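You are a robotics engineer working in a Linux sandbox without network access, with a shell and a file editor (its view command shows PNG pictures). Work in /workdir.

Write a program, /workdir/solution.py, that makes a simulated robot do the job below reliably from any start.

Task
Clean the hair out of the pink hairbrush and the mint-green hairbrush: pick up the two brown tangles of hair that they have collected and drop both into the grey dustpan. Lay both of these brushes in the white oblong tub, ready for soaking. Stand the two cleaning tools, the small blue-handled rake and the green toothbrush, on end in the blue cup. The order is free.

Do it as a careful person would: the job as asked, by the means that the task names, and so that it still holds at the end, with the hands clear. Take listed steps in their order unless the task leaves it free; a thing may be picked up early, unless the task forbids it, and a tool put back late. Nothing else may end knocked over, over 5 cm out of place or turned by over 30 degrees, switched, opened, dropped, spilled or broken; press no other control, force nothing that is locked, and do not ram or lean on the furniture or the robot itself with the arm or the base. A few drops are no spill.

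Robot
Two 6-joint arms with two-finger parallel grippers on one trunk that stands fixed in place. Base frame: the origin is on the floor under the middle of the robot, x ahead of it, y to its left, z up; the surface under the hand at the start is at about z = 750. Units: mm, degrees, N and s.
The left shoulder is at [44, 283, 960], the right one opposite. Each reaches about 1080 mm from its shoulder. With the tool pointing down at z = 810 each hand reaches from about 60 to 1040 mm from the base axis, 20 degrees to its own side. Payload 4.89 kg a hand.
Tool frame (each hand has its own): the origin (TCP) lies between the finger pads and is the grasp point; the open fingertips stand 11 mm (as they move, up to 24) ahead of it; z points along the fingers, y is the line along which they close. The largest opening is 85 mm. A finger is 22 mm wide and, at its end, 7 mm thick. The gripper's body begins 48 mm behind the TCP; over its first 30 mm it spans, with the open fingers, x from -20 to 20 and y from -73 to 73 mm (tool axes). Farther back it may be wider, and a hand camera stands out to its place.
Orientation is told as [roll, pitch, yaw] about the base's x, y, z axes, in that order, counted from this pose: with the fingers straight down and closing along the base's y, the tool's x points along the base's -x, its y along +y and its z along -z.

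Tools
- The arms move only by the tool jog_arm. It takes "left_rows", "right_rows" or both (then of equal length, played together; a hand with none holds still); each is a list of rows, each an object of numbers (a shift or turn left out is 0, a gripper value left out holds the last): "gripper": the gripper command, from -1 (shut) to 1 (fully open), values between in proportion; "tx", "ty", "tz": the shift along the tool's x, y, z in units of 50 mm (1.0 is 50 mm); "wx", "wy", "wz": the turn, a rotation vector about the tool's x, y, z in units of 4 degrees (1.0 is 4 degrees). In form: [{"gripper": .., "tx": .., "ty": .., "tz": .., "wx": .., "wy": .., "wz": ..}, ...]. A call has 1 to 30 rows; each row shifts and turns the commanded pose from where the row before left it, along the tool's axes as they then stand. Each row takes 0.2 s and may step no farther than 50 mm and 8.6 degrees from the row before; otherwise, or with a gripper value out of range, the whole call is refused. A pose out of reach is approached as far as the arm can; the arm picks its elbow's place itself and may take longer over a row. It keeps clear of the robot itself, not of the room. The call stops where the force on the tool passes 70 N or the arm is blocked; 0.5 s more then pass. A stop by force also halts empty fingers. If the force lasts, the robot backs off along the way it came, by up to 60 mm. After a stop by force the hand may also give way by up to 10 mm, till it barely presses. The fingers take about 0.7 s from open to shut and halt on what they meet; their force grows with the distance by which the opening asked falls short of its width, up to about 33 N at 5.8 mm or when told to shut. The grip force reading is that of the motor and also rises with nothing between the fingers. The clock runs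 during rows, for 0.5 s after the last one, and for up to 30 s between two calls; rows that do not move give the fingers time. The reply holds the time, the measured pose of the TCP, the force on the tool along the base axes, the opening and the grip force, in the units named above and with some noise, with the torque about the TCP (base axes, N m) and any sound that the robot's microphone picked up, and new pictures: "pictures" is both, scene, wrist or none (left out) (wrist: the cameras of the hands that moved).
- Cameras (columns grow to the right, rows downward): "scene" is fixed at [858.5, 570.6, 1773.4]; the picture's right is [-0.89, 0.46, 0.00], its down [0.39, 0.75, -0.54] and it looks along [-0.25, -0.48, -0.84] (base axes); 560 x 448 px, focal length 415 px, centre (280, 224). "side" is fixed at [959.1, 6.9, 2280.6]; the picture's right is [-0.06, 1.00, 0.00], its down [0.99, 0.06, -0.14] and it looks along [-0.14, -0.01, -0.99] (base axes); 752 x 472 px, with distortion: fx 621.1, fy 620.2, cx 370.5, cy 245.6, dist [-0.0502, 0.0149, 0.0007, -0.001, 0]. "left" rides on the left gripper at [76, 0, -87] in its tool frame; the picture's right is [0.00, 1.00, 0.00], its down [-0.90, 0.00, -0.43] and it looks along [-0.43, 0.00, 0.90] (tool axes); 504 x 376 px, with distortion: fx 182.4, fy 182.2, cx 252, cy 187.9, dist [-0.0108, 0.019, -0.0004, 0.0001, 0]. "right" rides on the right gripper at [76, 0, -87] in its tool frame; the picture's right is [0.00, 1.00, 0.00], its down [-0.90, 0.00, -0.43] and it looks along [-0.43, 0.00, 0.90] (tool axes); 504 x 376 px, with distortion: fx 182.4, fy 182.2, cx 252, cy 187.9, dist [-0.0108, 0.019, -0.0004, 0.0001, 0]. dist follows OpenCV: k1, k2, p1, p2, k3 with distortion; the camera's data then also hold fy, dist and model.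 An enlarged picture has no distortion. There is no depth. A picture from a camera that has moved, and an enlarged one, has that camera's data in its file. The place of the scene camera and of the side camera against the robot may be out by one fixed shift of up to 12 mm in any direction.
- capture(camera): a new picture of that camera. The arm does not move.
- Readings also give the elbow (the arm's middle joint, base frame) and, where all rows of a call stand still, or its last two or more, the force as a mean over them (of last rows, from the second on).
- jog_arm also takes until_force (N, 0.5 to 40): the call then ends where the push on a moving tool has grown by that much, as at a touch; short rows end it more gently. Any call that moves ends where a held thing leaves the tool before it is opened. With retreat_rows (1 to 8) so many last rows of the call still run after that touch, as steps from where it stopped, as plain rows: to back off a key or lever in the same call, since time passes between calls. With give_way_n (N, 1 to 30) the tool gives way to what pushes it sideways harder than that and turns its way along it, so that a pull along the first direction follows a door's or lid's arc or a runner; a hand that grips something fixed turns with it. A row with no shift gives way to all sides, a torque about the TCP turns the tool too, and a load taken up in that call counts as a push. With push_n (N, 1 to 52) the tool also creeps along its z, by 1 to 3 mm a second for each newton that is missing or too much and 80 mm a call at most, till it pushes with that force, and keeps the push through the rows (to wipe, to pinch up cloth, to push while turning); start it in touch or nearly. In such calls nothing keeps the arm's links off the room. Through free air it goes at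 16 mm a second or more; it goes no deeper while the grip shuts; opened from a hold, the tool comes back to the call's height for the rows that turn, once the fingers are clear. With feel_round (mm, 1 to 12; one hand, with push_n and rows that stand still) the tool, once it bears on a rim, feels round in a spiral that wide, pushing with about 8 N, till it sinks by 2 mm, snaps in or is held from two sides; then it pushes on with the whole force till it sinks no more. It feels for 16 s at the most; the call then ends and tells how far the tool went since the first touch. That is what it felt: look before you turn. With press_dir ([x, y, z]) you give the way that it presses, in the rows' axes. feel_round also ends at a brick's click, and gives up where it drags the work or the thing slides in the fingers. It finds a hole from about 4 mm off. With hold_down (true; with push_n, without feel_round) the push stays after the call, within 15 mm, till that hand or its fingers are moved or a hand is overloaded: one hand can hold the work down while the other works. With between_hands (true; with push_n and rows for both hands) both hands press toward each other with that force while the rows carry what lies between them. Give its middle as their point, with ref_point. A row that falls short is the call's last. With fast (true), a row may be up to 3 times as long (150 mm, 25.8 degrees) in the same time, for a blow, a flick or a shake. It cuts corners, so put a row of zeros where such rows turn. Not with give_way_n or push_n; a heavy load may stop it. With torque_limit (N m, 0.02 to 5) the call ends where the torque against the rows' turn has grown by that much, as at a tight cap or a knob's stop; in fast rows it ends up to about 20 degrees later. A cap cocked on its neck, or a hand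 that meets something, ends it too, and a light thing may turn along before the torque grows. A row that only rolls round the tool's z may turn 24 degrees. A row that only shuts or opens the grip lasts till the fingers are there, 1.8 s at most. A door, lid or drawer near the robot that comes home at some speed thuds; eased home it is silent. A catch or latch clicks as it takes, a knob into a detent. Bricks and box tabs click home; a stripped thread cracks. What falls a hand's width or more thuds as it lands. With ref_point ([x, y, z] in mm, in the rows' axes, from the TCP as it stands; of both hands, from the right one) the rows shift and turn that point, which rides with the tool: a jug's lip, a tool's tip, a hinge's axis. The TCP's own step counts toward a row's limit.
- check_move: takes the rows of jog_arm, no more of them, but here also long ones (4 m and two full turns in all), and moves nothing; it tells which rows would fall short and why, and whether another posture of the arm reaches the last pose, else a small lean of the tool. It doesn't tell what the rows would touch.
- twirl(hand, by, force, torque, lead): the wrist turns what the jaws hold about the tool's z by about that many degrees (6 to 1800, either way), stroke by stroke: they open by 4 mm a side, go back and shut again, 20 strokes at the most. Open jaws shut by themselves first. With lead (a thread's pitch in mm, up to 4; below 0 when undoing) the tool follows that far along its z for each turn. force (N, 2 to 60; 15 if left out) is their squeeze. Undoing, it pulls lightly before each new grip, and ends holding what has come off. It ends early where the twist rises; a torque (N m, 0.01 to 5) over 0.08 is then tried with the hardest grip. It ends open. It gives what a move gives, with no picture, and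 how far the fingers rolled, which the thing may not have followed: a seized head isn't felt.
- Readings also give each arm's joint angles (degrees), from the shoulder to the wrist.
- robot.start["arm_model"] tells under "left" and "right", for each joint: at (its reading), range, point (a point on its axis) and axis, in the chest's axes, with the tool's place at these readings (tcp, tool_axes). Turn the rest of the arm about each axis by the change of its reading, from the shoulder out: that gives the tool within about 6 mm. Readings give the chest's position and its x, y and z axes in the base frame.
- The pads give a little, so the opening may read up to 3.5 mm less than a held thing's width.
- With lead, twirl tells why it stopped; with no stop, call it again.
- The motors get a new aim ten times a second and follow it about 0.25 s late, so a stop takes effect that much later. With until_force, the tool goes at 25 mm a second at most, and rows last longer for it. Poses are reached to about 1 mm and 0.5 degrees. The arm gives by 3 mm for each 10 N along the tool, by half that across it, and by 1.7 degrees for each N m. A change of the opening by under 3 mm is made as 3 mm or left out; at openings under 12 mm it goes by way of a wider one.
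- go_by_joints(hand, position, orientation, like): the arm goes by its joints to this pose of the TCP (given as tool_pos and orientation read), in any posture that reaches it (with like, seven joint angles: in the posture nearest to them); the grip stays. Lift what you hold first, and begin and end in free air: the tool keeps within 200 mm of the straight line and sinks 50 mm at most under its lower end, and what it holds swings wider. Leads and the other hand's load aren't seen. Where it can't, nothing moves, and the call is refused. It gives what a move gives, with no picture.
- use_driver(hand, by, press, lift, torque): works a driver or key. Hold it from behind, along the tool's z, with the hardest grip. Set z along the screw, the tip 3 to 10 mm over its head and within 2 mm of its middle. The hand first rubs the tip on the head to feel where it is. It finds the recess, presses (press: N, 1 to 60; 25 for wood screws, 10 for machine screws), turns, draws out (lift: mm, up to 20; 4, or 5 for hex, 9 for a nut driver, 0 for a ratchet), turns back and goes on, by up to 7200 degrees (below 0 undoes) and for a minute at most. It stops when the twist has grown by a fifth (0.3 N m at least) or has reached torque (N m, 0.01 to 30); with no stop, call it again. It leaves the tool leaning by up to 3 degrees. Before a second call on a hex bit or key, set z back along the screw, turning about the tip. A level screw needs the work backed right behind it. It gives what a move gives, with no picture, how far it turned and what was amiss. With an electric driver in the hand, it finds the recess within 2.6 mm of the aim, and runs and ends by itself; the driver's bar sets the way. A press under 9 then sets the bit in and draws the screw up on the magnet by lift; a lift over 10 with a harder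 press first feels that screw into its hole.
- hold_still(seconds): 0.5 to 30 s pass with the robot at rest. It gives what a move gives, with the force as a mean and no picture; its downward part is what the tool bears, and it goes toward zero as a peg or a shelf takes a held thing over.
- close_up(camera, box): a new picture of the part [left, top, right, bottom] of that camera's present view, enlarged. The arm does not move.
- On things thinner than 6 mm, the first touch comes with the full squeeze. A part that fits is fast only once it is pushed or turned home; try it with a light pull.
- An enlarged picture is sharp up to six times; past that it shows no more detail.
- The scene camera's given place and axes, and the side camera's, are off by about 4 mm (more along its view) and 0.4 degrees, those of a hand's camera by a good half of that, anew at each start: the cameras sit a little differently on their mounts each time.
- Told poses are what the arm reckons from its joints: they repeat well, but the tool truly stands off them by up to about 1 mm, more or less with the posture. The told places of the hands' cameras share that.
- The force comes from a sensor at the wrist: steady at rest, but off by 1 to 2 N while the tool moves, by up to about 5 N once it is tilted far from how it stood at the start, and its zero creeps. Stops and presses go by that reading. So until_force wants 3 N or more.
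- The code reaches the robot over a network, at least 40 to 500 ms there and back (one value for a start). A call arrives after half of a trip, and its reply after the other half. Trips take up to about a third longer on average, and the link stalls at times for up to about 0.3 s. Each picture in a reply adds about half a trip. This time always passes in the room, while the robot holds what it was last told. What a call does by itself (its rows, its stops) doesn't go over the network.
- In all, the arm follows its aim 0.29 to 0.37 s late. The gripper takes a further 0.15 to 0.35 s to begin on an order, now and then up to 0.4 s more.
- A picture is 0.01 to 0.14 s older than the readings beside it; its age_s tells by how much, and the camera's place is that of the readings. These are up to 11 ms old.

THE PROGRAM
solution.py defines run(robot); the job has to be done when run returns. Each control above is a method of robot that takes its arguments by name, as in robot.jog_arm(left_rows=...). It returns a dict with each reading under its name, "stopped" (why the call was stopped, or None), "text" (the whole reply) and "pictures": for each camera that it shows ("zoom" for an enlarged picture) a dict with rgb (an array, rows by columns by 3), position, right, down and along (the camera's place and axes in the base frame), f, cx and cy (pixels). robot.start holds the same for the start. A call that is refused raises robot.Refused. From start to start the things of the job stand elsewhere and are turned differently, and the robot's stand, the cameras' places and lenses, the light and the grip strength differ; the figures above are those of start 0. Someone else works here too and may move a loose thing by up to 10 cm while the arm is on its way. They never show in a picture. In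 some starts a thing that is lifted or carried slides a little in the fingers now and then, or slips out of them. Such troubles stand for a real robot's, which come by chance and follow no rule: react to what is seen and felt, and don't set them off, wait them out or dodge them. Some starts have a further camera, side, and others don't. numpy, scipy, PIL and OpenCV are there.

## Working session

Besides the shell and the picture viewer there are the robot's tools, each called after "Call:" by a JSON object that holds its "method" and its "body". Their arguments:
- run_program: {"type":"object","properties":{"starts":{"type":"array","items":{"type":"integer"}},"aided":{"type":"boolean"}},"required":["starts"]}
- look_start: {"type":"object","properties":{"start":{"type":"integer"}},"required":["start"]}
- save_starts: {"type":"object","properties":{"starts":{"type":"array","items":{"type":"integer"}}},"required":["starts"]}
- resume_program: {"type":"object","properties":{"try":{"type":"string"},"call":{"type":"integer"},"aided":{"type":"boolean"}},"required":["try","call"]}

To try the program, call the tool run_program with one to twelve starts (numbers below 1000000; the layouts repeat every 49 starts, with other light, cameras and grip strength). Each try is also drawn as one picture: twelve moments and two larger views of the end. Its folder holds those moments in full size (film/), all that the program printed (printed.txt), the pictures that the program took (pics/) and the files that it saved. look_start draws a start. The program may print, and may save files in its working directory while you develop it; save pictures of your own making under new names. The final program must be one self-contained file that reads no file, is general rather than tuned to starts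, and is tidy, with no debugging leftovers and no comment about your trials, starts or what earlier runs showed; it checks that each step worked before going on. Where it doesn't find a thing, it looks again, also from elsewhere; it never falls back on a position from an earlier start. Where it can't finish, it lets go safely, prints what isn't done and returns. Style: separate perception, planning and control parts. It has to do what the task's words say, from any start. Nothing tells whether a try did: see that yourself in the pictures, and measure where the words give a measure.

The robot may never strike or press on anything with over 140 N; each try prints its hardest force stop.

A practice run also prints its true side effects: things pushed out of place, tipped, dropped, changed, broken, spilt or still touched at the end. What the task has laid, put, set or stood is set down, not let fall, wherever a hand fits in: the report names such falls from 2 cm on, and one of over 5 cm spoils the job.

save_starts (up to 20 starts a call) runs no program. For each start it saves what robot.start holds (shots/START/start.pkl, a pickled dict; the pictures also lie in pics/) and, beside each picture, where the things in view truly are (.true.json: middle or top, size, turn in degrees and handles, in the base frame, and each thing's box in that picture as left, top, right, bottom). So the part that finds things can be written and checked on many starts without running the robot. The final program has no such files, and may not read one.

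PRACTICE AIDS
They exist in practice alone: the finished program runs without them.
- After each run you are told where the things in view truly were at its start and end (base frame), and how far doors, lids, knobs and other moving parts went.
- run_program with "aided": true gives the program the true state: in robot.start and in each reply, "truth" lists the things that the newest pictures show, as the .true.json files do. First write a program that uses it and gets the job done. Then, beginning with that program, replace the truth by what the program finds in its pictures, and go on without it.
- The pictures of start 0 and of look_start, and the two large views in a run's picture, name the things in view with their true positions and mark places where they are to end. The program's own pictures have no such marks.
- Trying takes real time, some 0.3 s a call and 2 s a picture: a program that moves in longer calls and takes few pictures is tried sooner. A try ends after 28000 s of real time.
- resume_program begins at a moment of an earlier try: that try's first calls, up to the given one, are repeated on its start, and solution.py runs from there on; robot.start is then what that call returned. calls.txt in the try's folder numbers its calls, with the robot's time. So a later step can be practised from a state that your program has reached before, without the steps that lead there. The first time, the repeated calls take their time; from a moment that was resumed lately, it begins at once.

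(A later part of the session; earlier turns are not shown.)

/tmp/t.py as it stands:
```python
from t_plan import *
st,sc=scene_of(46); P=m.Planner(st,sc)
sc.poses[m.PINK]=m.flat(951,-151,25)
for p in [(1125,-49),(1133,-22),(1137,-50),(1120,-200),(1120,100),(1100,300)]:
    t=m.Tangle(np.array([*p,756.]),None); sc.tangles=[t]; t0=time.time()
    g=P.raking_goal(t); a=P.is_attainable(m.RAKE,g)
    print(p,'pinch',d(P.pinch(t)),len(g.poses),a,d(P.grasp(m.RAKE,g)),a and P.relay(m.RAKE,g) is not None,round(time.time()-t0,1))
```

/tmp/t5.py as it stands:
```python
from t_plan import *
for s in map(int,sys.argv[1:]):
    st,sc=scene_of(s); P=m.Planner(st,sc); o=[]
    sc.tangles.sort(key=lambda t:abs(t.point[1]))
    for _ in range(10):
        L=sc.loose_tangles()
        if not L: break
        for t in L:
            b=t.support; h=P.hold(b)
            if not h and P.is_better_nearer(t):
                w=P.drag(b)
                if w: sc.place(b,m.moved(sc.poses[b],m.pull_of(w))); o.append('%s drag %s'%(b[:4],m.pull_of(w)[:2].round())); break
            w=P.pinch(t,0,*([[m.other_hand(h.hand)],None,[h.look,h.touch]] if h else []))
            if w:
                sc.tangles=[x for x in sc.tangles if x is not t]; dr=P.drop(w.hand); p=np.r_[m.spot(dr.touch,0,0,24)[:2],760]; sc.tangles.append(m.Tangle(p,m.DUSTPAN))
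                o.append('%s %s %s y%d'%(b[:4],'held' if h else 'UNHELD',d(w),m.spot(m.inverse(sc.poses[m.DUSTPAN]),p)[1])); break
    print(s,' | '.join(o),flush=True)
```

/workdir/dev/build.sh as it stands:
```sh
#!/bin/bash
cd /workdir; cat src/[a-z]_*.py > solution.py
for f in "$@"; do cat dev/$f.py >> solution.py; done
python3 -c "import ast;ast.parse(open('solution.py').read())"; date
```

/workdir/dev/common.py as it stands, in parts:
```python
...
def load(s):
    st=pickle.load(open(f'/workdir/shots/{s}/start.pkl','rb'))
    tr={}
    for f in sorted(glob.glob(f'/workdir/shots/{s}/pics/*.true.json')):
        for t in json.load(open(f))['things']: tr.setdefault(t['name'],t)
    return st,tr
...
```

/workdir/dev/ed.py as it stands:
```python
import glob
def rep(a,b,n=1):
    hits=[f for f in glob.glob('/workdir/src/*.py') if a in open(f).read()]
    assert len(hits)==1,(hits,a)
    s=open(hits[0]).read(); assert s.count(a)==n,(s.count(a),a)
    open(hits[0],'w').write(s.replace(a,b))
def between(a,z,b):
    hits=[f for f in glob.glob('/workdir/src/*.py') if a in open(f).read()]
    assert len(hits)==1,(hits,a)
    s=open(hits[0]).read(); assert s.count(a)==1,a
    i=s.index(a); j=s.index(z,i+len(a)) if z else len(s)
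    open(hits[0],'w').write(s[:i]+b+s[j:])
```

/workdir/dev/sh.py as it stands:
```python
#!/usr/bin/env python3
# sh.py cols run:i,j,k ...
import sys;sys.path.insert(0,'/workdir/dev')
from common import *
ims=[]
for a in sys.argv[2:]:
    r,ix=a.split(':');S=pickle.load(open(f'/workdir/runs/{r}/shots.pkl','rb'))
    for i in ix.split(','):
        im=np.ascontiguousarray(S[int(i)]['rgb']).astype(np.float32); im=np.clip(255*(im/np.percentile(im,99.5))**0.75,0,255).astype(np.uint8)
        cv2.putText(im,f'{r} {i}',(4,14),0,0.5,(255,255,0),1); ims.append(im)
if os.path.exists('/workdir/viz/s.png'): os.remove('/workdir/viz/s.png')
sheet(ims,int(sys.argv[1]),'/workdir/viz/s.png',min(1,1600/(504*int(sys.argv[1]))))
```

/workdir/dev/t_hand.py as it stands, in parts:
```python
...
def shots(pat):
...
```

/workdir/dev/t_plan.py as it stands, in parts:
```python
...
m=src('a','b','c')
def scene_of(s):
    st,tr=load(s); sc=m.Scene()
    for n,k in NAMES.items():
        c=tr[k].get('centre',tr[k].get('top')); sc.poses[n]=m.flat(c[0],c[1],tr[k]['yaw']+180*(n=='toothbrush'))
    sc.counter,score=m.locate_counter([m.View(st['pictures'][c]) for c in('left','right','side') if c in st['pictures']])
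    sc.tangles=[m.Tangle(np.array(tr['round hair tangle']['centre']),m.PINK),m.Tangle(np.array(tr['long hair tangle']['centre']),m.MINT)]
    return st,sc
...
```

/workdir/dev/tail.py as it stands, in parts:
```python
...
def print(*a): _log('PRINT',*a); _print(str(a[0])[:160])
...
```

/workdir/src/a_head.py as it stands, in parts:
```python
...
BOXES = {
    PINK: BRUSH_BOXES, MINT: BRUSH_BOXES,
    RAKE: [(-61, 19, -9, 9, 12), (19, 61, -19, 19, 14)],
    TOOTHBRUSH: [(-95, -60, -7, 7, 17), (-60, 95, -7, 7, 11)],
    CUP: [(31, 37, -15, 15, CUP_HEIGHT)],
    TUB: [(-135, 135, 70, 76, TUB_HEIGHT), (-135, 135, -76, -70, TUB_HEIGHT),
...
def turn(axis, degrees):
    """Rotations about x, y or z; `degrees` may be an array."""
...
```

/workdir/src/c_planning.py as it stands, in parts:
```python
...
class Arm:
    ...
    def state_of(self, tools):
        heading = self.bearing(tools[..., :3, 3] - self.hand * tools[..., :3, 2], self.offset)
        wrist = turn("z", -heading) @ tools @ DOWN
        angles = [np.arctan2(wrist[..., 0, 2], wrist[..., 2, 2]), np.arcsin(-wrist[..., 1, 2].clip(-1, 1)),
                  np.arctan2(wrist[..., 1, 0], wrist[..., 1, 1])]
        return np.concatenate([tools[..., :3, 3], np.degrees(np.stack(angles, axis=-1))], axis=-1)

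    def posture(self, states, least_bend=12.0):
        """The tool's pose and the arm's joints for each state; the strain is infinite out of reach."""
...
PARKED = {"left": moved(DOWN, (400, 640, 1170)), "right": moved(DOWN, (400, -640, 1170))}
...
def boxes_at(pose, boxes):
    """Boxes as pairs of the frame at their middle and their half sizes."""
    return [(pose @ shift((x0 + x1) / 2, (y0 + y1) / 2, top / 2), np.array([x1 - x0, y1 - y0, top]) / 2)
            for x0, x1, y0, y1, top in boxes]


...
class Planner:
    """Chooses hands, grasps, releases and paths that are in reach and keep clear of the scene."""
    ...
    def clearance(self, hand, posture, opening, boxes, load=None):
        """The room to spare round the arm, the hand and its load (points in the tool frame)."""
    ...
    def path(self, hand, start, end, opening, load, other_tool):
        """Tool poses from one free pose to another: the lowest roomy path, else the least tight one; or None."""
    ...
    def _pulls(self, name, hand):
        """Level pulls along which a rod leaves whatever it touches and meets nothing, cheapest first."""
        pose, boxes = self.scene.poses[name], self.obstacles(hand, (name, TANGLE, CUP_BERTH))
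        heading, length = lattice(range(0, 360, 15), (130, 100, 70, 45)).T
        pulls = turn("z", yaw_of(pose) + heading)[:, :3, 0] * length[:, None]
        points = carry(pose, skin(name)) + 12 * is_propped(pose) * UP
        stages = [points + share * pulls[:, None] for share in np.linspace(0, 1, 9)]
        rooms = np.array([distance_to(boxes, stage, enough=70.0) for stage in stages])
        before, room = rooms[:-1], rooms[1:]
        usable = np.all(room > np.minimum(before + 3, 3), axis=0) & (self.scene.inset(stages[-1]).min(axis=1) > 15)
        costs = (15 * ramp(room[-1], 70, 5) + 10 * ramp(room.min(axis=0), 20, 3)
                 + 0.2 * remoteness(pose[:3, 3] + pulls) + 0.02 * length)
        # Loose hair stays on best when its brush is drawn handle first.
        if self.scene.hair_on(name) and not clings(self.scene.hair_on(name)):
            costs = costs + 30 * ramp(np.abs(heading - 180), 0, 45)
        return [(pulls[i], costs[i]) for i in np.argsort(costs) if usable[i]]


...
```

View /workdir/viz/s.png

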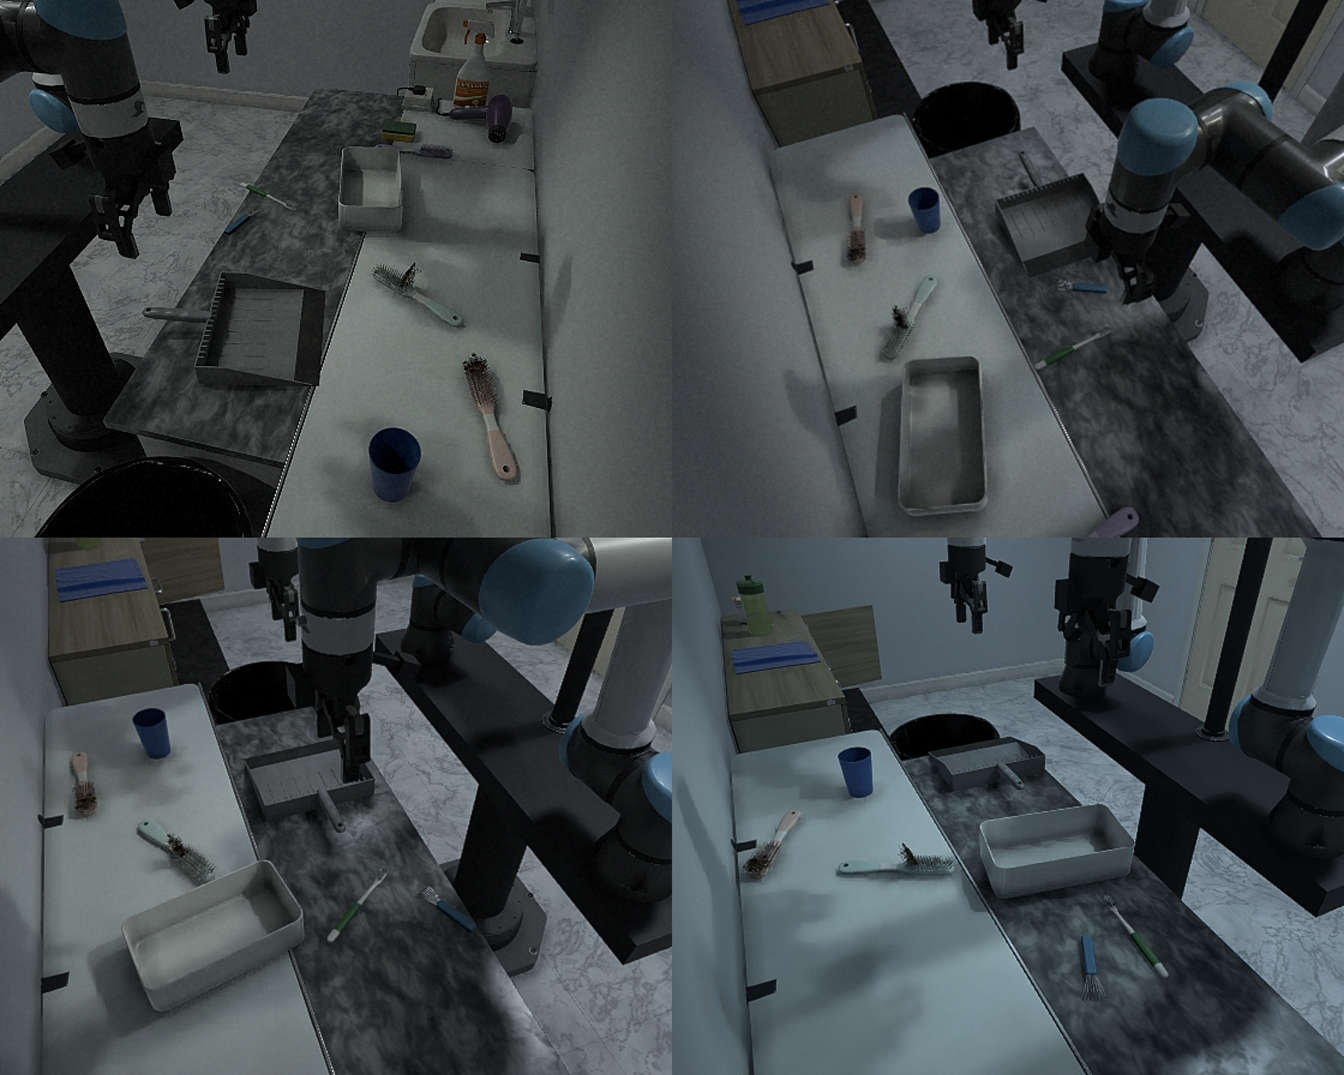

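```bash
cd /workdir; sed -i 's/costs = costs + 30 \* ramp(np.abs(heading - 180), 0, 45)/costs = costs + 5 * ramp(np.abs(heading - 180), 0, 45)/' src/c_planning.py; cd dev; export PYTHONPATH=.:$PYTHONPATH; (timeout 500 python3 /tmp/t5.py 1 3 8 11 14 25 26 27 33 > /tmp/o1 & timeout 500 python3 /tmp/t5.py 36 38 39 40 44 45 46 > /tmp/o2; wait); cat /tmp/o1 /tmp/o2; (timeout 450 python3 t_stress.py move 0 24 > /tmp/o1 2>&1 & timeout 450 python3 t_stress.py move 24 47 > /tmp/o2 2>&1; wait); cat /tmp/o1 /tmp/o2
```

```text
1 mint held l t15 c19 y45 | pink drag [-45.  89.] | pink held r t21 c39 y-45
3 mint drag [-130.  -11.] | mint held l t10 c15 y45 | pink drag [-129.   14.] | pink held r t6 c17 y-45
8 pink drag [-98. -21.] | pink drag [-87.  97.] | pink held l t20 c23 y-44 | mint drag [-101.   82.] | mint held l t8 c22 y45
11 mint held r t0 c7 y45 | pink drag [-128.  -23.] | pink held r t0 c0 y-45
14 mint held r t23 c53 y-45 | pink drag [-114.   63.] | pink UNHELD r t5 c14 y45
25 mint drag [-129.  -16.] | mint held l t0 c5 y45 | pink UNHELD r t6 c16 y-45
26 mint held r t20 c29 y45 | pink drag [-130.   -5.] | pink held l t20 c24 y-45
27 pink drag [-69. -72.] | pink held l t21 c49 y-45 | mint held l t10 c17 y45
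33 mint held r t0 c7 y-45 | pink drag [ -47. -121.] | pink drag [ -76. -105.] | pink UNHELD r t5 c11 y45
36 mint held l t15 c17 y45 | pink drag [-127.   27.] | pink UNHELD r t6 c21 y-44
38 mint held r t5 c7 y-45 | pink drag [-120.  -51.] | pink UNHELD r t10 c11 y44
39 mint drag [-126.   31.] | mint held r t15 c17 y-45 | pink UNHELD r t0 c10 y45
40 mint held l t5 c9 y45 | pink drag [-45.  -3.] | pink UNHELD r t12 c24 y-45
44 pink drag [-97. -87.] | pink drag [-52. -47.] | pink held r t5 c13 y-45 | mint drag [-130.   11.] | mint held l t0 c5 y45
45 pink drag [-98.  19.] | pink held l t12 c31 y-44 | mint held l t0 c13 y45
46 pink drag [-130.   11.] | pink drag [-118.  -55.] | pink held r t16 c34 y-45 | mint held l t0 c11 y45
Counter({'relay': 28, 'drag': 3, 'unheld pink hairbrush': 1})
Counter({'relay': 26, 'unheld pink hairbrush': 6, 'drag': 1})
```

```bash
cd /workdir; export PYTHONPATH=.:$PYTHONPATH; for w in 9 13; do sed -i -E "s/costs = costs \+ [0-9]+ \* ramp\(np.abs\(heading - 180\)/costs = costs + $w * ramp(np.abs(heading - 180)/" src/c_planning.py; (cd dev; timeout 250 python3 /tmp/t5.py 8 27 36 38 > /tmp/o1 & sleep 3; timeout 250 python3 /tmp/t5.py 40 45 46 > /tmp/o2; wait); echo w=$w; cat /tmp/o1 /tmp/o2; done
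```

```text
w=9
8 pink drag [-98. -21.] | pink drag [-87.  97.] | pink held l t20 c23 y-44 | mint drag [-101.   82.] | mint held l t8 c22 y45
27 pink drag [-69. -72.] | pink held l t21 c49 y-45 | mint held l t10 c17 y45
36 mint held l t15 c17 y45 | pink drag [-127.   27.] | pink UNHELD r t6 c21 y-44
38 mint held r t5 c7 y-45 | pink drag [-102.  -80.] | pink drag [-60. -80.] | pink UNHELD r t0 c2 y44
40 mint held l t5 c9 y45 | pink drag [-45.  -3.] | pink UNHELD r t12 c24 y-45
45 pink drag [ -57. -117.] | pink UNHELD r t20 c33 y-44 | mint held l t0 c13 y45
46 pink drag [-130.   11.] | pink drag [-118.  -55.] | pink held r t16 c34 y-45 | mint held l t0 c11 y45
w=13
8 pink drag [-98. -21.] | pink drag [-87.  97.] | pink held l t20 c23 y-44 | mint drag [-101.   82.] | mint held l t8 c22 y45
27 pink drag [ -63. -114.] | pink UNHELD r t0 c2 y-45 | mint held l t10 c17 y45
36 mint held l t15 c17 y45 | pink drag [-127.   27.] | pink UNHELD r t6 c21 y-44
38 mint held r t5 c7 y-45 | pink drag [-102.  -80.] | pink drag [-60. -80.] | pink UNHELD r t0 c2 y44
40 mint held l t5 c9 y45 | pink drag [-45.  -3.] | pink UNHELD r t12 c24 y-45
45 pink drag [ -57. -117.] | pink UNHELD r t20 c33 y-44 | mint held l t0 c13 y45
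46 pink drag [-130.   11.] | pink drag [-118.  -55.] | pink held r t16 c34 y-45 | mint held l t0 c11 y45
```

```bash
cd /workdir; cat > /tmp/e.py <<'EOF'
import sys; sys.path.insert(0,'/workdir/dev')
from ed import *
between('''        # Loose hair stays on best''','''        return [(pulls[i], costs[i])''','')
EOF
python3 /tmp/e.py; export PYTHONPATH=.:$PYTHONPATH; (cd dev; timeout 250 python3 /tmp/t5.py 1 8 14 27 33 36 > /tmp/o1 & sleep 3; timeout 250 python3 /tmp/t5.py 38 40 44 45 46 > /tmp/o2; wait); cat /tmp/o1 /tmp/o2; cd dev; sed -i 's/m.flat(951,-151,25)/m.flat(913,-100,25)/' /tmp/t.py; python3 /tmp/t.py; cd ..; dev/build.sh; python3 dev/lint.py; mkdir -p bak/v040; cp src/* bak/v040; dev/build.sh tail
```

```text
1 mint held l t15 c19 y45 | pink drag [-87.  97.] | pink held r t15 c28 y-45
8 pink drag [-124.   40.] | pink drag [-95.  31.] | pink held l t15 c16 y-44 | mint drag [-101.   82.] | mint held l t8 c22 y45
14 mint held r t23 c53 y-45 | pink drag [-114.   63.] | pink UNHELD r t5 c14 y45
27 pink drag [-44.  11.] | pink held l t20 c37 y-45 | mint held l t10 c17 y45
33 mint held r t0 c7 y-45 | pink drag [ -47. -121.] | pink drag [ -76. -105.] | pink UNHELD r t5 c11 y45
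36 mint held l t15 c17 y45 | pink drag [-127.   27.] | pink UNHELD r t6 c21 y-44
38 mint held r t5 c7 y-45 | pink drag [-120.  -51.] | pink UNHELD r t10 c11 y44
40 mint held l t5 c9 y45 | pink drag [-45.  -3.] | pink UNHELD r t12 c24 y-45
44 pink drag [-97. -87.] | pink drag [-52. -47.] | pink held r t5 c13 y-45 | mint drag [-130.   11.] | mint held l t0 c5 y45
45 pink drag [-98.  19.] | pink held l t12 c31 y-44 | mint held l t0 c13 y45
46 pink drag [-130.   11.] | pink drag [-118.  -55.] | pink held r t16 c34 y-45 | mint held l t0 c11 y45
(1125, -49) pinch None 20 True None True 0.3
(1133, -22) pinch None 10 True None False 3.2
(1137, -50) pinch None 8 True None True 0.3
(1120, -200) pinch None 14 True None True 0.3
(1120, 100) pinch None 18 True None True 0.3
(1100, 300) pinch l t40 c42 28 True l t20 c64 True 0.3
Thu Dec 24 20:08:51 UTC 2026
unused []
unknown set()
unused in update {'goal'}
long [] lines 1991
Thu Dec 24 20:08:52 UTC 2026
```

Call:
{"method": "run_program", "body": {"starts": [46,340,1,8,27,33,36,38,40,44,45,26], "aided": true}}

```text
start 46: the program ran to its end; ended at 525 s after 266 calls; force stops 0; side effects: none; picture: runs/040_start46/film.png
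truly, at the start (base frame, mm): round hair tangle middle [1134.0, -65.0, 780.0]; dustpan middle [583.0, -1.0, 782.0], turned -85.0 degrees; long hair tangle middle [830.0, 178.0, 794.0]; pink hairbrush middle [1043.0, -111.0, 764.0], turned 25.0 degrees; soaking tub top [703.0, 473.0, 753.0], turned 11.0 degrees; mint hairbrush middle [846.0, 150.0, 764.0], turned 130.0 degrees; brush-cleaning rake middle [480.0, 386.0, 757.0], turned -161.0 degrees; plastic cup middle [778.0, -267.0, 800.0], turned 100.0 degrees; old toothbrush middle [519.0, 235.0, 758.0], turned 7.0 degrees; soaking tub middle [703.0, 473.0, 787.0], turned 11.0 degrees
truly, at the end (base frame, mm): round hair tangle middle [526.0, -59.0, 762.0]; dustpan middle [583.0, -1.0, 782.0], turned -85.0 degrees; long hair tangle middle [634.0, -53.0, 759.0]; pink hairbrush middle [695.0, 509.0, 768.0], turned 13.0 degrees; soaking tub top [703.0, 473.0, 753.0], turned 11.0 degrees; mint hairbrush middle [713.0, 440.0, 768.0], turned 11.0 degrees; brush-cleaning rake middle [788.0, -276.0, 812.0], turned 143.0 degrees; plastic cup middle [778.0, -267.0, 800.0], turned 100.0 degrees; old toothbrush middle [776.0, -288.0, 840.0], turned -70.0 degrees
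truly, parts that move: top right table drawer slides from 0 (shut) to 344 (open) mm: 0 at the start, 0 to 0 on the way, 0 at the end; centre table drawer slides from 0 (shut) to 344 (open) mm: 0 at the start, 0 to 0 on the way, 0 at the end
hair tangle: it is no longer where it was
The job is done.

start 340: the program ran to its end; ended at 659 s after 338 calls; force stops 0; side effects: none; picture: runs/040_start340/film.png
truly, at the start (base frame, mm): round hair tangle middle [1134.0, -65.0, 780.0]; dustpan middle [583.0, -1.0, 782.0], turned -85.0 degrees; long hair tangle middle [830.0, 177.0, 794.0]; pink hairbrush middle [1043.0, -111.0, 764.0], turned 25.0 degrees; soaking tub top [703.0, 473.0, 753.0], turned 11.0 degrees; mint hairbrush middle [846.0, 149.0, 764.0], turned 130.0 degrees; brush-cleaning rake middle [480.0, 386.0, 757.0], turned -161.0 degrees; plastic cup middle [778.0, -267.0, 800.0], turned 100.0 degrees; old toothbrush middle [519.0, 235.0, 758.0], turned 7.0 degrees
truly, at the end (base frame, mm): round hair tangle middle [533.0, -37.0, 759.0]; dustpan middle [583.0, -1.0, 782.0], turned -85.0 degrees; long hair tangle middle [621.0, -51.0, 759.0]; pink hairbrush middle [713.0, 436.0, 768.0], turned 11.0 degrees; soaking tub top [703.0, 473.0, 753.0], turned 11.0 degrees; mint hairbrush middle [698.0, 506.0, 768.0], turned 10.0 degrees; brush-cleaning rake middle [791.0, -266.0, 812.0], turned -177.0 degrees; plastic cup middle [778.0, -267.0, 800.0], turned 100.0 degrees; old toothbrush middle [791.0, -284.0, 841.0], turned -20.0 degrees
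truly, parts that move: top right table drawer slides from 0 (shut) to 344 (open) mm: 0 at the start, 0 to 0 on the way, 0 at the end; middle right table drawer slides from 0 (shut) to 344 (open) mm: 0 at the start, 0 to 0 on the way, 0 at the end; centre table drawer slides from 0 (shut) to 344 (open) mm: 0 at the start, 0 to 0 on the way, 0 at the end
hair tangle: it is no longer where it was
hair tangle: no way to put it down
The job is done.

start 1: the program ran to its end; ended at 393 s after 195 calls; force stops 0; side effects: none; picture: runs/040_start1/film.png
truly, at the start (base frame, mm): round hair tangle middle [1080.0, -340.0, 781.0]; dustpan middle [580.0, -62.0, 782.0], turned -90.0 degrees; long hair tangle middle [894.0, 8.0, 794.0]; pink hairbrush middle [1037.0, -258.0, 764.0], turned -63.0 degrees; soaking tub top [840.0, 380.0, 753.0], turned 54.0 degrees; mint hairbrush middle [864.0, -3.0, 764.0], turned 30.0 degrees; brush-cleaning rake middle [533.0, 399.0, 757.0], turned -149.0 degrees; plastic cup middle [885.0, -268.0, 800.0], turned 180.0 degrees; old toothbrush middle [476.0, 181.0, 758.0], turned -2.0 degrees
truly, at the end (base frame, mm): round hair tangle middle [523.0, -116.0, 759.0]; dustpan middle [580.0, -62.0, 782.0], turned -90.0 degrees; long hair tangle middle [633.0, -103.0, 759.0]; pink hairbrush middle [811.0, 402.0, 768.0], turned 52.0 degrees; soaking tub top [840.0, 380.0, 753.0], turned 54.0 degrees; mint hairbrush middle [870.0, 360.0, 768.0], turned 57.0 degrees; brush-cleaning rake middle [894.0, -216.0, 811.0], turned 151.0 degrees; plastic cup middle [885.0, -212.0, 800.0], turned -167.0 degrees; old toothbrush middle [891.0, -218.0, 844.0], turned -35.0 degrees
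truly, parts that move: top right table drawer slides from 0 (shut) to 344 (open) mm: 0 at the start, 0 to 0 on the way, 0 at the end; centre table drawer slides from 0 (shut) to 344 (open) mm: 0 at the start, 0 to 0 on the way, 0 at the end
hair tangle: the hand was stopped short
The job is done.

start 8: the program ran to its end; ended at 431 s after 182 calls; force stops 0; side effects: none; picture: runs/040_start8/film.png
truly, at the start (base frame, mm): round hair tangle middle [1106.0, -97.0, 781.0]; dustpan middle [603.0, -127.0, 782.0], turned -120.0 degrees; long hair tangle middle [1062.0, 121.0, 794.0]; pink hairbrush middle [1016.0, -118.0, 764.0], turned 12.0 degrees; soaking tub top [781.0, 282.0, 753.0], turned 82.0 degrees; mint hairbrush middle [1060.0, 89.0, 764.0], turned 96.0 degrees; brush-cleaning rake middle [572.0, 171.0, 757.0], turned 147.0 degrees; plastic cup middle [975.0, -314.0, 800.0], turned -174.0 degrees; old toothbrush middle [543.0, 300.0, 758.0], turned -37.0 degrees; soaking tub middle [781.0, 282.0, 787.0], turned 82.0 degrees
truly, at the end (base frame, mm): round hair tangle middle [549.0, -148.0, 759.0]; dustpan middle [603.0, -127.0, 782.0], turned -120.0 degrees; long hair tangle middle [614.0, -181.0, 758.0]; pink hairbrush middle [817.0, 277.0, 768.0], turned 84.0 degrees; soaking tub top [781.0, 282.0, 753.0], turned 82.0 degrees; mint hairbrush middle [748.0, 287.0, 768.0], turned 85.0 degrees; brush-cleaning rake middle [985.0, -313.0, 811.0], turned -174.0 degrees; plastic cup middle [975.0, -314.0, 800.0], turned -174.0 degrees; old toothbrush middle [983.0, -319.0, 844.0], turned -1.0 degrees
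truly, parts that move: top right table drawer slides from 0 (shut) to 344 (open) mm: 0 at the start, 0 to 0 on the way, 0 at the end; centre table drawer slides from 0 (shut) to 344 (open) mm: 0 at the start, 0 to 0 on the way, 0 at the end
The job is done.

start 27: the program ran to its end; ended at 464 s after 232 calls; force stops 0; side effects: none; picture: runs/040_start27/film.png
truly, at the start (base frame, mm): round hair tangle middle [950.0, -90.0, 781.0]; dustpan middle [476.0, -39.0, 782.0], turned 88.0 degrees; long hair tangle middle [911.0, 128.0, 794.0]; pink hairbrush middle [930.0, -180.0, 764.0], turned 76.0 degrees; soaking tub top [907.0, 388.0, 753.0], turned 70.0 degrees; mint hairbrush middle [885.0, 111.0, 764.0], turned 44.0 degrees; brush-cleaning rake middle [509.0, 201.0, 757.0], turned -30.0 degrees; plastic cup middle [763.0, -118.0, 800.0], turned -61.0 degrees; old toothbrush middle [595.0, 327.0, 758.0], turned -176.0 degrees
truly, at the end (base frame, mm): round hair tangle middle [417.0, 3.0, 759.0]; dustpan middle [476.0, -39.0, 782.0], turned 88.0 degrees; long hair tangle middle [539.0, -1.0, 759.0]; pink hairbrush middle [882.0, 400.0, 768.0], turned 72.0 degrees; soaking tub top [907.0, 388.0, 753.0], turned 70.0 degrees; mint hairbrush middle [945.0, 378.0, 768.0], turned 69.0 degrees; brush-cleaning rake middle [774.0, -126.0, 812.0], turned 145.0 degrees; plastic cup middle [763.0, -118.0, 800.0], turned -61.0 degrees; old toothbrush middle [781.0, -110.0, 841.0], turned 0.0 degrees
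truly, parts that move: top right table drawer slides from 0 (shut) to 344 (open) mm: 0 at the start, 0 to 0 on the way, 0 at the end; centre table drawer slides from 0 (shut) to 344 (open) mm: 0 at the start, 0 to 0 on the way, 0 at the end
hair tangle: it is no longer where it was
The job is done.

start 33: the program ran to its end; ended at 485 s after 247 calls; force stops 0; side effects: none; picture: runs/040_start33/film.png
truly, at the start (base frame, mm): round hair tangle middle [1039.0, 80.0, 781.0]; dustpan middle [530.0, -12.0, 782.0], turned -90.0 degrees; long hair tangle middle [830.0, -3.0, 794.0]; pink hairbrush middle [1007.0, -6.0, 764.0], turned 69.0 degrees; soaking tub top [851.0, 380.0, 753.0], turned -35.0 degrees; mint hairbrush middle [801.0, 7.0, 764.0], turned -8.0 degrees; brush-cleaning rake middle [558.0, 411.0, 757.0], turned 132.0 degrees; plastic cup middle [742.0, -267.0, 800.0], turned -76.0 degrees; old toothbrush middle [419.0, 398.0, 758.0], turned 27.0 degrees
truly, at the end (base frame, mm): round hair tangle middle [568.0, -57.0, 759.0]; dustpan middle [530.0, -12.0, 782.0], turned -90.0 degrees; long hair tangle middle [480.0, -51.0, 758.0]; pink hairbrush middle [831.0, 351.0, 768.0], turned -35.0 degrees; soaking tub top [851.0, 380.0, 753.0], turned -35.0 degrees; mint hairbrush middle [872.0, 408.0, 768.0], turned -33.0 degrees; brush-cleaning rake middle [753.0, -275.0, 812.0], turned 139.0 degrees; plastic cup middle [742.0, -267.0, 800.0], turned -76.0 degrees; old toothbrush middle [747.0, -276.0, 846.0], turned -45.0 degrees
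truly, parts that move: top right table drawer slides from 0 (shut) to 344 (open) mm: 0 at the start, 0 to 0 on the way, 0 at the end; centre table drawer slides from 0 (shut) to 344 (open) mm: 0 at the start, 0 to 0 on the way, 0 at the end
hair tangle: the fingers met more than hair
hair tangle: there is no way to pinch it
hair tangle: there is no way to pinch it
The job is done.

start 36: the program ran to its end; ended at 432 s after 190 calls; force stops 0; side effects: none; picture: runs/040_start36/film.png
truly, at the start (base frame, mm): round hair tangle middle [1067.0, -140.0, 781.0]; dustpan middle [610.0, -148.0, 782.0], turned 12.0 degrees; long hair tangle middle [916.0, 49.0, 794.0]; pink hairbrush middle [1097.0, -227.0, 764.0], turned 108.0 degrees; soaking tub top [779.0, 354.0, 753.0], turned 101.0 degrees; mint hairbrush middle [940.0, 28.0, 764.0], turned 150.0 degrees; brush-cleaning rake middle [497.0, 190.0, 757.0], turned 71.0 degrees; plastic cup middle [956.0, -380.0, 800.0], turned 112.0 degrees; old toothbrush middle [521.0, 303.0, 758.0], turned -23.0 degrees
truly, at the end (base frame, mm): round hair tangle middle [659.0, -176.0, 760.0]; dustpan middle [610.0, -148.0, 782.0], turned 12.0 degrees; long hair tangle middle [641.0, -84.0, 759.0]; pink hairbrush middle [805.0, 360.0, 768.0], turned -77.0 degrees; soaking tub top [779.0, 354.0, 753.0], turned 101.0 degrees; mint hairbrush middle [747.0, 348.0, 768.0], turned -79.0 degrees; brush-cleaning rake middle [968.0, -381.0, 812.0], turned 172.0 degrees; plastic cup middle [956.0, -380.0, 800.0], turned 112.0 degrees; old toothbrush middle [963.0, -385.0, 844.0], turned -8.0 degrees
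truly, parts that move: top right table drawer slides from 0 (shut) to 344 (open) mm: 0 at the start, 0 to 0 on the way, 0 at the end; centre table drawer slides from 0 (shut) to 344 (open) mm: 0 at the start, 0 to 0 on the way, 0 at the end
hair tangle: it is no longer where it was
The job is done.

start 38: the program ran to its end; ended at 388 s after 198 calls; force stops 0; side effects: none; picture: runs/040_start38/film.png
truly, at the start (base frame, mm): round hair tangle middle [1068.0, -189.0, 781.0]; dustpan middle [510.0, -159.0, 782.0], turned 87.0 degrees; long hair tangle middle [811.0, -23.0, 794.0]; pink hairbrush middle [1014.0, -265.0, 764.0], turned 53.0 degrees; soaking tub top [924.0, 350.0, 753.0], turned -179.0 degrees; mint hairbrush middle [808.0, 9.0, 764.0], turned -74.0 degrees; brush-cleaning rake middle [669.0, 422.0, 757.0], turned -94.0 degrees; plastic cup middle [826.0, -205.0, 800.0], turned -61.0 degrees; old toothbrush middle [478.0, 265.0, 758.0], turned -122.0 degrees
truly, at the end (base frame, mm): round hair tangle middle [458.0, -115.0, 760.0]; dustpan middle [510.0, -159.0, 782.0], turned 87.0 degrees; long hair tangle middle [547.0, -109.0, 759.0]; pink hairbrush middle [925.0, 318.0, 768.0], turned 3.0 degrees; soaking tub top [924.0, 350.0, 753.0], turned -179.0 degrees; mint hairbrush middle [923.0, 388.0, 768.0], turned -1.0 degrees; brush-cleaning rake middle [836.0, -209.0, 811.0], turned 153.0 degrees; plastic cup middle [826.0, -205.0, 800.0], turned -61.0 degrees; old toothbrush middle [832.0, -211.0, 844.0], turned -32.0 degrees
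truly, parts that move: centre table drawer slides from 0 (shut) to 344 (open) mm: 0 at the start, 0 to 0 on the way, 0 at the end; top right table drawer slides from 0 (shut) to 344 (open) mm: 0 at the start, 0 to 0 on the way, 0 at the end; middle right table drawer slides from 0 (shut) to 344 (open) mm: 0 at the start, 0 to 0 on the way, 0 at the end; top left table drawer slides from 0 (shut) to 344 (open) mm: 0 at the start, 0 to 0 on the way, 0 at the end
hair tangle: the fingers met more than hair
The job is done.

start 40: the program ran to its end; ended at 498 s after 252 calls; force stops 0; side effects: none; picture: runs/040_start40/film.png
truly, at the start (base frame, mm): round hair tangle middle [1000.0, -125.0, 781.0]; dustpan middle [530.0, -12.0, 782.0], turned -90.0 degrees; long hair tangle middle [835.0, 80.0, 794.0]; pink hairbrush middle [1008.0, -217.0, 764.0], turned 94.0 degrees; soaking tub top [804.0, 286.0, 753.0], turned -169.0 degrees; mint hairbrush middle [845.0, 50.0, 764.0], turned 118.0 degrees; brush-cleaning rake middle [403.0, 359.0, 757.0], turned -65.0 degrees; plastic cup middle [836.0, -279.0, 800.0], turned -166.0 degrees; old toothbrush middle [549.0, 295.0, 758.0], turned -145.0 degrees; soaking tub middle [804.0, 286.0, 787.0], turned -169.0 degrees
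truly, at the end (base frame, mm): round hair tangle middle [469.0, -65.0, 759.0]; dustpan middle [530.0, -12.0, 782.0], turned -90.0 degrees; long hair tangle middle [586.0, -51.0, 759.0]; pink hairbrush middle [810.0, 253.0, 768.0], turned 9.0 degrees; soaking tub top [804.0, 286.0, 753.0], turned -169.0 degrees; mint hairbrush middle [795.0, 321.0, 768.0], turned 12.0 degrees; brush-cleaning rake middle [847.0, -279.0, 812.0], turned 177.0 degrees; plastic cup middle [836.0, -279.0, 800.0], turned -166.0 degrees; old toothbrush middle [846.0, -261.0, 841.0], turned 29.0 degrees
truly, parts that move: top right table drawer slides from 0 (shut) to 344 (open) mm: 0 at the start, 0 to 0 on the way, 0 at the end; centre table drawer slides from 0 (shut) to 344 (open) mm: 0 at the start, 0 to 0 on the way, 0 at the end; top left table drawer slides from 0 (shut) to 344 (open) mm: 0 at the start, 0 to 0 on the way, 0 at the end
hair tangle: it is no longer where it was
hair tangle: there is no way to pinch it
hair tangle: there is no way to pinch it
The job is done.

start 44: the program ran to its end; ended at 488 s after 210 calls; force stops 0; side effects: none; picture: runs/040_start44/film.png
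truly, at the start (base frame, mm): round hair tangle middle [1097.0, -57.0, 781.0]; dustpan middle [573.0, -46.0, 782.0], turned -12.0 degrees; long hair tangle middle [973.0, 57.0, 794.0]; pink hairbrush middle [1030.0, -121.0, 764.0], turned 42.0 degrees; soaking tub top [803.0, 354.0, 753.0], turned -161.0 degrees; mint hairbrush middle [952.0, 79.0, 764.0], turned -35.0 degrees; brush-cleaning rake middle [510.0, 216.0, 757.0], turned 96.0 degrees; plastic cup middle [826.0, -129.0, 800.0], turned 112.0 degrees; old toothbrush middle [473.0, 402.0, 758.0], turned 154.0 degrees
truly, at the end (base frame, mm): round hair tangle middle [608.0, -100.0, 759.0]; dustpan middle [573.0, -46.0, 782.0], turned -12.0 degrees; long hair tangle middle [624.0, -11.0, 759.0]; pink hairbrush middle [793.0, 383.0, 768.0], turned 20.0 degrees; soaking tub top [803.0, 354.0, 753.0], turned -161.0 degrees; mint hairbrush middle [816.0, 319.0, 768.0], turned 18.0 degrees; brush-cleaning rake middle [835.0, -134.0, 811.0], turned 146.0 degrees; plastic cup middle [826.0, -129.0, 800.0], turned 112.0 degrees; old toothbrush middle [833.0, -133.0, 844.0], turned -25.0 degrees
truly, parts that move: top right table drawer slides from 0 (shut) to 344 (open) mm: 0 at the start, 0 to 0 on the way, 0 at the end
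The job is done.

start 45: the program ran to its end; ended at 350 s after 157 calls; force stops 0; side effects: none; picture: runs/040_start45/film.png
truly, at the start (base frame, mm): round hair tangle middle [1056.0, 36.0, 781.0]; dustpan middle [495.0, -130.0, 782.0], turned -92.0 degrees; long hair tangle middle [788.0, 152.0, 794.0]; pink hairbrush middle [1016.0, -47.0, 764.0], turned 64.0 degrees; soaking tub top [528.0, 241.0, 753.0], turned 171.0 degrees; mint hairbrush middle [814.0, 133.0, 764.0], turned 154.0 degrees; brush-cleaning rake middle [600.0, 490.0, 757.0], turned 64.0 degrees; plastic cup middle [816.0, -180.0, 800.0], turned -131.0 degrees; old toothbrush middle [498.0, 462.0, 758.0], turned -94.0 degrees; soaking tub middle [528.0, 241.0, 787.0], turned 171.0 degrees
truly, at the end (base frame, mm): round hair tangle middle [426.0, -144.0, 760.0]; dustpan middle [495.0, -130.0, 782.0], turned -92.0 degrees; long hair tangle middle [528.0, -172.0, 759.0]; pink hairbrush middle [535.0, 275.0, 768.0], turned -9.0 degrees; soaking tub top [528.0, 241.0, 753.0], turned 170.0 degrees; mint hairbrush middle [524.0, 206.0, 768.0], turned -11.0 degrees; brush-cleaning rake middle [826.0, -183.0, 811.0], turned 159.0 degrees; plastic cup middle [816.0, -180.0, 800.0], turned -131.0 degrees; old toothbrush middle [820.0, -193.0, 843.0], turned -42.0 degrees
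truly, parts that move: top right table drawer slides from 0 (shut) to 344 (open) mm: 0 at the start, 0 to 0 on the way, 0 at the end
The job is done.

start 26: the program ran to its end; ended at 416 s after 191 calls; force stops 0; side effects: none; picture: runs/040_start26/film.png
truly, at the start (base frame, mm): round hair tangle middle [977.0, -126.0, 781.0]; dustpan middle [608.0, 27.0, 782.0], turned 1.0 degrees; long hair tangle middle [929.0, 62.0, 794.0]; pink hairbrush middle [1059.0, -168.0, 764.0], turned 152.0 degrees; soaking tub top [880.0, 350.0, 753.0], turned 81.0 degrees; mint hairbrush middle [959.0, 74.0, 764.0], turned -147.0 degrees; brush-cleaning rake middle [680.0, 236.0, 757.0], turned 40.0 degrees; plastic cup middle [674.0, -203.0, 800.0], turned 77.0 degrees; old toothbrush middle [515.0, 470.0, 758.0], turned -144.0 degrees
truly, at the end (base frame, mm): round hair tangle middle [654.0, -19.0, 759.0]; dustpan middle [608.0, 27.0, 782.0], turned 1.0 degrees; long hair tangle middle [641.0, 74.0, 759.0]; pink hairbrush middle [848.0, 355.0, 768.0], turned 80.0 degrees; soaking tub top [880.0, 350.0, 753.0], turned 81.0 degrees; mint hairbrush middle [921.0, 343.0, 768.0], turned 82.0 degrees; brush-cleaning rake middle [682.0, -209.0, 811.0], turned 137.0 degrees; plastic cup middle [674.0, -203.0, 800.0], turned 77.0 degrees; old toothbrush middle [683.0, -206.0, 844.0], turned -40.0 degrees
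truly, parts that move: top right table drawer slides from 0 (shut) to 344 (open) mm: 0 at the start, 0 to 0 on the way, 0 at the end; centre table drawer slides from 0 (shut) to 344 (open) mm: 0 at the start, 0 to 0 on the way, 0 at the end; middle right table drawer slides from 0 (shut) to 344 (open) mm: 0 at the start, 0 to 0 on the way, 0 at the end
The job is done.
```

```bash
cd /workdir; f(){ grep -v "locate" runs/$1/log.txt | grep -m1 -B$3 -A$4 "$2" | cut -c1-175; echo; }; f 040_start1 "TRUTH plastic" 4 2; f 040_start1 "PRINT" 7 0; f 040_start33 PRINT 6 4;  f 040_start38 PRINT 6 4; f 040_start340 "no way to put" 7 9; for s in 27 36 40; do grep -m2 "TRUTH round\|TRUTH pink" runs/040_start$s/log.txt; done
```

```text
  72.0  216       tangles [([633, -104, 760], 'dustpan')] true [[1080, -340, 781], [633, -103, 759]]
  72.0  223 #34 jog l 18 draw_nearer/press_on/home_in/park [397.9, 640.1, 1168.6] [0, 0, 0] w 85.3 F [0.3, 0.3, -0.3] 
  76.8  231 #35 jog r 17 draw_nearer/press_on/home_in [990.2, -221.0, 890.4] [20, 0, -81] w 85.3 F [1.7, -0.6, 0.0] 
  81.7  234 #36 capture right draw_nearer/press_on/home_in shot 12
  81.7  234       TRUTH plastic cup ([897.0, -218.0, 800.0], -179.0, 0)
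  81.7  241 #37 jog r 5 draw_nearer/press_on/home_in/hover [1007.3, -218.0, 817.9] [18, 0, -81] w 0.0 F [4.9, -1.1, 18.6] 
  84.8  244 #38 capture right draw_nearer/press_on/home_in shot 13

  76.8  231 #35 jog r 17 draw_nearer/press_on/home_in [990.2, -221.0, 890.4] [20, 0, -81] w 85.3 F [1.7, -0.6, 0.0] 
  81.7  234 #36 capture right draw_nearer/press_on/home_in shot 12
  81.7  234       TRUTH plastic cup ([897.0, -218.0, 800.0], -179.0, 0)
  81.7  241 #37 jog r 5 draw_nearer/press_on/home_in/hover [1007.3, -218.0, 817.9] [18, 0, -81] w 0.0 F [4.9, -1.1, 18.6] 
  84.8  244 #38 capture right draw_nearer/press_on/home_in shot 13
  84.8  244       TRUTH plastic cup ([901.0, -218.0, 802.0], -179.0, 4)
  84.8  250 #39 jog r 7 draw_nearer/press_on/feel [1008.4, -217.8, 815.7] [18, 1, -81] w 0.0 F [2.3, -0.6, 0.1] stopped in row 3 (right hand): the force on the tool changed by
  86.5  250 PRINT hair tangle: the hand was stopped short

 112.5  314 #55 capture right pinch/home_in shot 18
 112.5  318 #56 jog r 3 pinch/home_in/hover [912.2, -146.2, 841.9] [0, -5, 70] w 54.0 F [0.3, 0.4, 0.5] 
 114.6  319 #57 capture right pinch/home_in shot 19
 114.6  322 #58 jog r 9 pinch/feel [911.4, -146.1, 800.8] [0, -5, 69] w 54.0 F [0.5, 0.0, 0.5] 
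 117.4  328 #59 jog r 1 pinch [910.7, -146.2, 802.5] [0, -5, 69] w 9.2 F [0.0, -0.5, 3.7] 
 119.3  337 #60 jog r 1 pinch [911.3, -145.4, 800.9] [0, -5, 69] w 54.0 F [0.2, -0.3, -0.1] 
 121.2  337 PRINT hair tangle: the fingers met more than hair
 121.2  343 #61 jog r 7 let_go_safely/withdraw [909.9, -149.2, 895.7] [0, -5, 70] w 54.0 F [-0.3, -0.3, -0.5] 
 123.3  351 #62 jog r 9 survey [759.4, -171.5, 1222.0] [0, -14, 0] w 85.1 F [-0.4, 0.1, -0.4] 
 125.8  355 #63 close_up right survey shot 20
 125.8  355       TRUTH round hair tangle ([935.0, -115.0, 755.0], None, None)

  87.9  318 #45 capture right pinch/home_in shot 15
  87.9  322 #46 jog r 3 pinch/home_in/hover [946.8, -246.3, 841.9] [0, -10, 51] w 54.3 F [0.0, 0.3, 0.6] 
  90.2  323 #47 capture right pinch/home_in shot 16
  90.2  329 #48 jog r 9 pinch/feel [946.0, -244.4, 801.5] [0, -10, 51] w 54.3 F [-0.5, 0.4, 0.6] 
  93.8  335 #49 jog r 1 pinch [946.0, -244.6, 801.7] [0, -10, 51] w 16.7 F [-0.5, 0.2, 0.8] 
  95.7  340 #50 jog r 1 pinch [946.0, -244.5, 801.8] [0, -10, 51] w 54.3 F [-0.6, 0.1, 0.8] 
  97.2  340 PRINT hair tangle: the fingers met more than hair
  97.2  346 #51 jog r 7 let_go_safely/withdraw [943.0, -251.2, 895.9] [0, -10, 51] w 54.3 F [-0.2, 0.6, 0.0] 
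  99.3  351 #52 jog r 9 survey [760.7, -169.6, 1223.8] [0, -14, 0] w 85.1 F [-0.1, 0.1, -0.4] 
 101.9  352 #53 close_up right survey shot 17
 101.9  352       TRUTH round hair tangle ([975.0, -198.0, 756.0], None, None)

 243.8  679 #126 jog r 19 rake_back [882.4, -48.8, 806.1] [0, 47, 179] w 18.0 F [2.3, 0.1, -2.0] 
 248.2  683 #127 jog r 6 rake_back/withdraw [882.7, -48.8, 885.2] [0, 46, 179] w 18.0 F [1.4, 0.7, -2.4] 
 250.1  698 #128 jog r 30 put_down/home_in [899.0, -318.2, 861.4] [36, 26, -27] w 18.0 F [1.0, -1.0, 0.8] 
 257.0  702 #129 jog r 7 put_down/home_in [902.4, -375.9, 856.0] [0, 58, -90] w 18.0 F [1.3, -1.4, 0.4] 
 259.0  703 #130 capture right put_down/home_in shot 48
 259.0  703       TRUTH brush-cleaning rake ([902.0, -319.0, 821.0], 90.0, 23)
 259.0  703       SLID rake [-10.3   0.4 -14.5] pitch 21.7 tilt true 23 fit 21
 259.0  703 PRINT hair tangle: no way to put it down
 259.0  707 #131 jog r 2 let_go_safely [899.8, -385.5, 865.0] [-1, 50, -90] w 18.0 F [0.8, -1.6, -0.2] 
 260.7  710 #132 jog r 5 let_go_safely/hover [899.9, -341.4, 799.4] [0, 50, -90] w 18.0 F [0.5, -2.3, 3.4] 
 262.4  713 #133 jog r 6 let_go_safely/feel [900.0, -339.6, 774.5] [0, 50, -90] w 18.0 F [0.4, -1.6, 4.5] 
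 264.3  716 #134 jog r 1 let_go_safely [900.2, -339.7, 772.9] [0, 50, -90] w 40.0 F [1.0, -1.7, 1.2] 
 265.6  719 #135 jog r 8 let_go_safely/withdraw [899.8, -384.8, 864.7] [0, 50, -90] w 40.0 F [1.0, -1.0, 0.7] 
 267.8  725 #136 jog r 14 survey [758.9, -291.0, 1222.7] [0, -14, 0] w 85.2 F [0.7, -0.3, -1.1] 
 271.3  726 #137 close_up right survey shot 49
 271.3  726       TRUTH brush-cleaning rake ([900.0, -281.0, 757.0], 90.0, 0)
 271.3  730 #138 jog r 7 survey [469.8, -289.6, 1223.4] [0, 1, 0] w 85.2 F [1.0, 0.2, -0.7] 

  42.9  106       TRUTH round hair tangle ([941.0, -27.0, 755.0], None, None)
  42.9  106       TRUTH pink hairbrush ([882.0, -130.0, 764.0], 77.0, 0)
 110.5  378       TRUTH round hair tangle ([1032.0, -81.0, 755.0], None, None)
 110.5  378       TRUTH pink hairbrush ([982.0, -172.0, 764.0], 107.0, 0)
  95.3  282       TRUTH round hair tangle ([960.0, -91.0, 755.0], None, None)
  95.3  282       TRUTH pink hairbrush ([960.0, -219.0, 764.0], 99.0, 0)
```

```bash
cd /workdir; grep -n "locate cup" runs/040_start1/log.txt | head -3; grep -h "TRUTH plastic" runs/0[23]*/log.txt | wc -l; cat > /tmp/t6.py <<'EOF'
from t_plan import *
S=pickle.load(open('/workdir/runs/040_start1/shots.pkl','rb')); p=S[12]
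st,sc=scene_of(1); sc.poses=dict(p['poses']); sc.counter=p['counter']; sc.tangles=sc.tangles[:1]; P=m.Planner(st,sc)
start=[q for q in S[:12] if q['cam']=='right'][-1]['tool']
print('last right',start[:3,3], sc.poses['cup'][:3,3])
import re
L=open('/workdir/runs/040_start1/log.txt').read().split('\n')
print([l[:110] for l in L[:60] if ' jog r' in l][-4:])
path=P.path('right',m.PARKED['right'],p['tool'],85,None,m.PARKED['left'])
arm=P.arms['right']; boxes=[b for a in range(0,360,45) for b in m.boxes_at(sc.poses['cup']@m.turn('z',a),m.BOXES['cup'])]
room=P.clearance('right',arm.posture(arm.state_of(path)),85,boxes)
for t,r in list(zip(path,room))[-16:]: print(t[:3,3].round(),r.round())
EOF
cd dev; PYTHONPATH=.:$PYTHONPATH python3 /tmp/t6.py; python3 sh.py 3 040_start1:12,13; ls ../runs/040_start1/film
```

```text
12:   8.8   32       locate cup [ 887. -270.  750.] -1 score 0.95 err 2.2 -2.4 -0.0
73:  99.8  281       locate cup [ 899. -221.  750.] -5 score 0.94 err 2.2 -2.6 -0.0
207: 290.0  685       locate cup [ 886. -211.  750.] 3 score 0.99 err 0.9 1.2 0.0
7
last right [781.1 -72.9 792.1] [ 887.16121856 -270.35844224  750.        ]
['  54.3  154 #25 jog r 16 drop_in_dustpan/home_in/park [399.4, -638.8, 1169.7] [0, 0, 0] w 85.3 F [0.1, 0.2, 0.', '  76.8  231 #35 jog r 17 draw_nearer/press_on/home_in [990.2, -221.0, 890.4] [20, 0, -81] w 85.3 F [1.7, -0.6,', '  81.7  241 #37 jog r 5 draw_nearer/press_on/home_in/hover [1007.3, -218.0, 817.9] [18, 0, -81] w 0.0 F [4.9, ', '  84.8  250 #39 jog r 7 draw_nearer/press_on/feel [1008.4, -217.8, 815.7] [18, 1, -81] w 0.0 F [2.3, -0.6, 0.1']
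[ 820. -342.  971.] 40.0
[ 831. -334.  966.] 40.0
[ 843. -326.  960.] 40.0
[ 854. -318.  955.] 40.0
[ 865. -310.  950.] 40.0
[ 877. -302.  944.] 40.0
[ 888. -294.  939.] 40.0
[ 899. -285.  933.] 40.0
[ 911. -277.  928.] 40.0
[ 922. -269.  923.] 40.0
[ 933. -261.  917.] 40.0
[ 945. -253.  912.] 35.0
[ 956. -245.  907.] 28.0
[ 968. -237.  901.] 23.0
[ 979. -229.  896.] 23.0
[ 990. -221.  890.] 31.0
00_0s.png
01_34s.png
02_54s.png
03_77s.png
04_100s.png
05_130s.png
06_171s.png
07_205s.png
08_244s.png
09_286s.png
10_339s.png
11_393s.png
```

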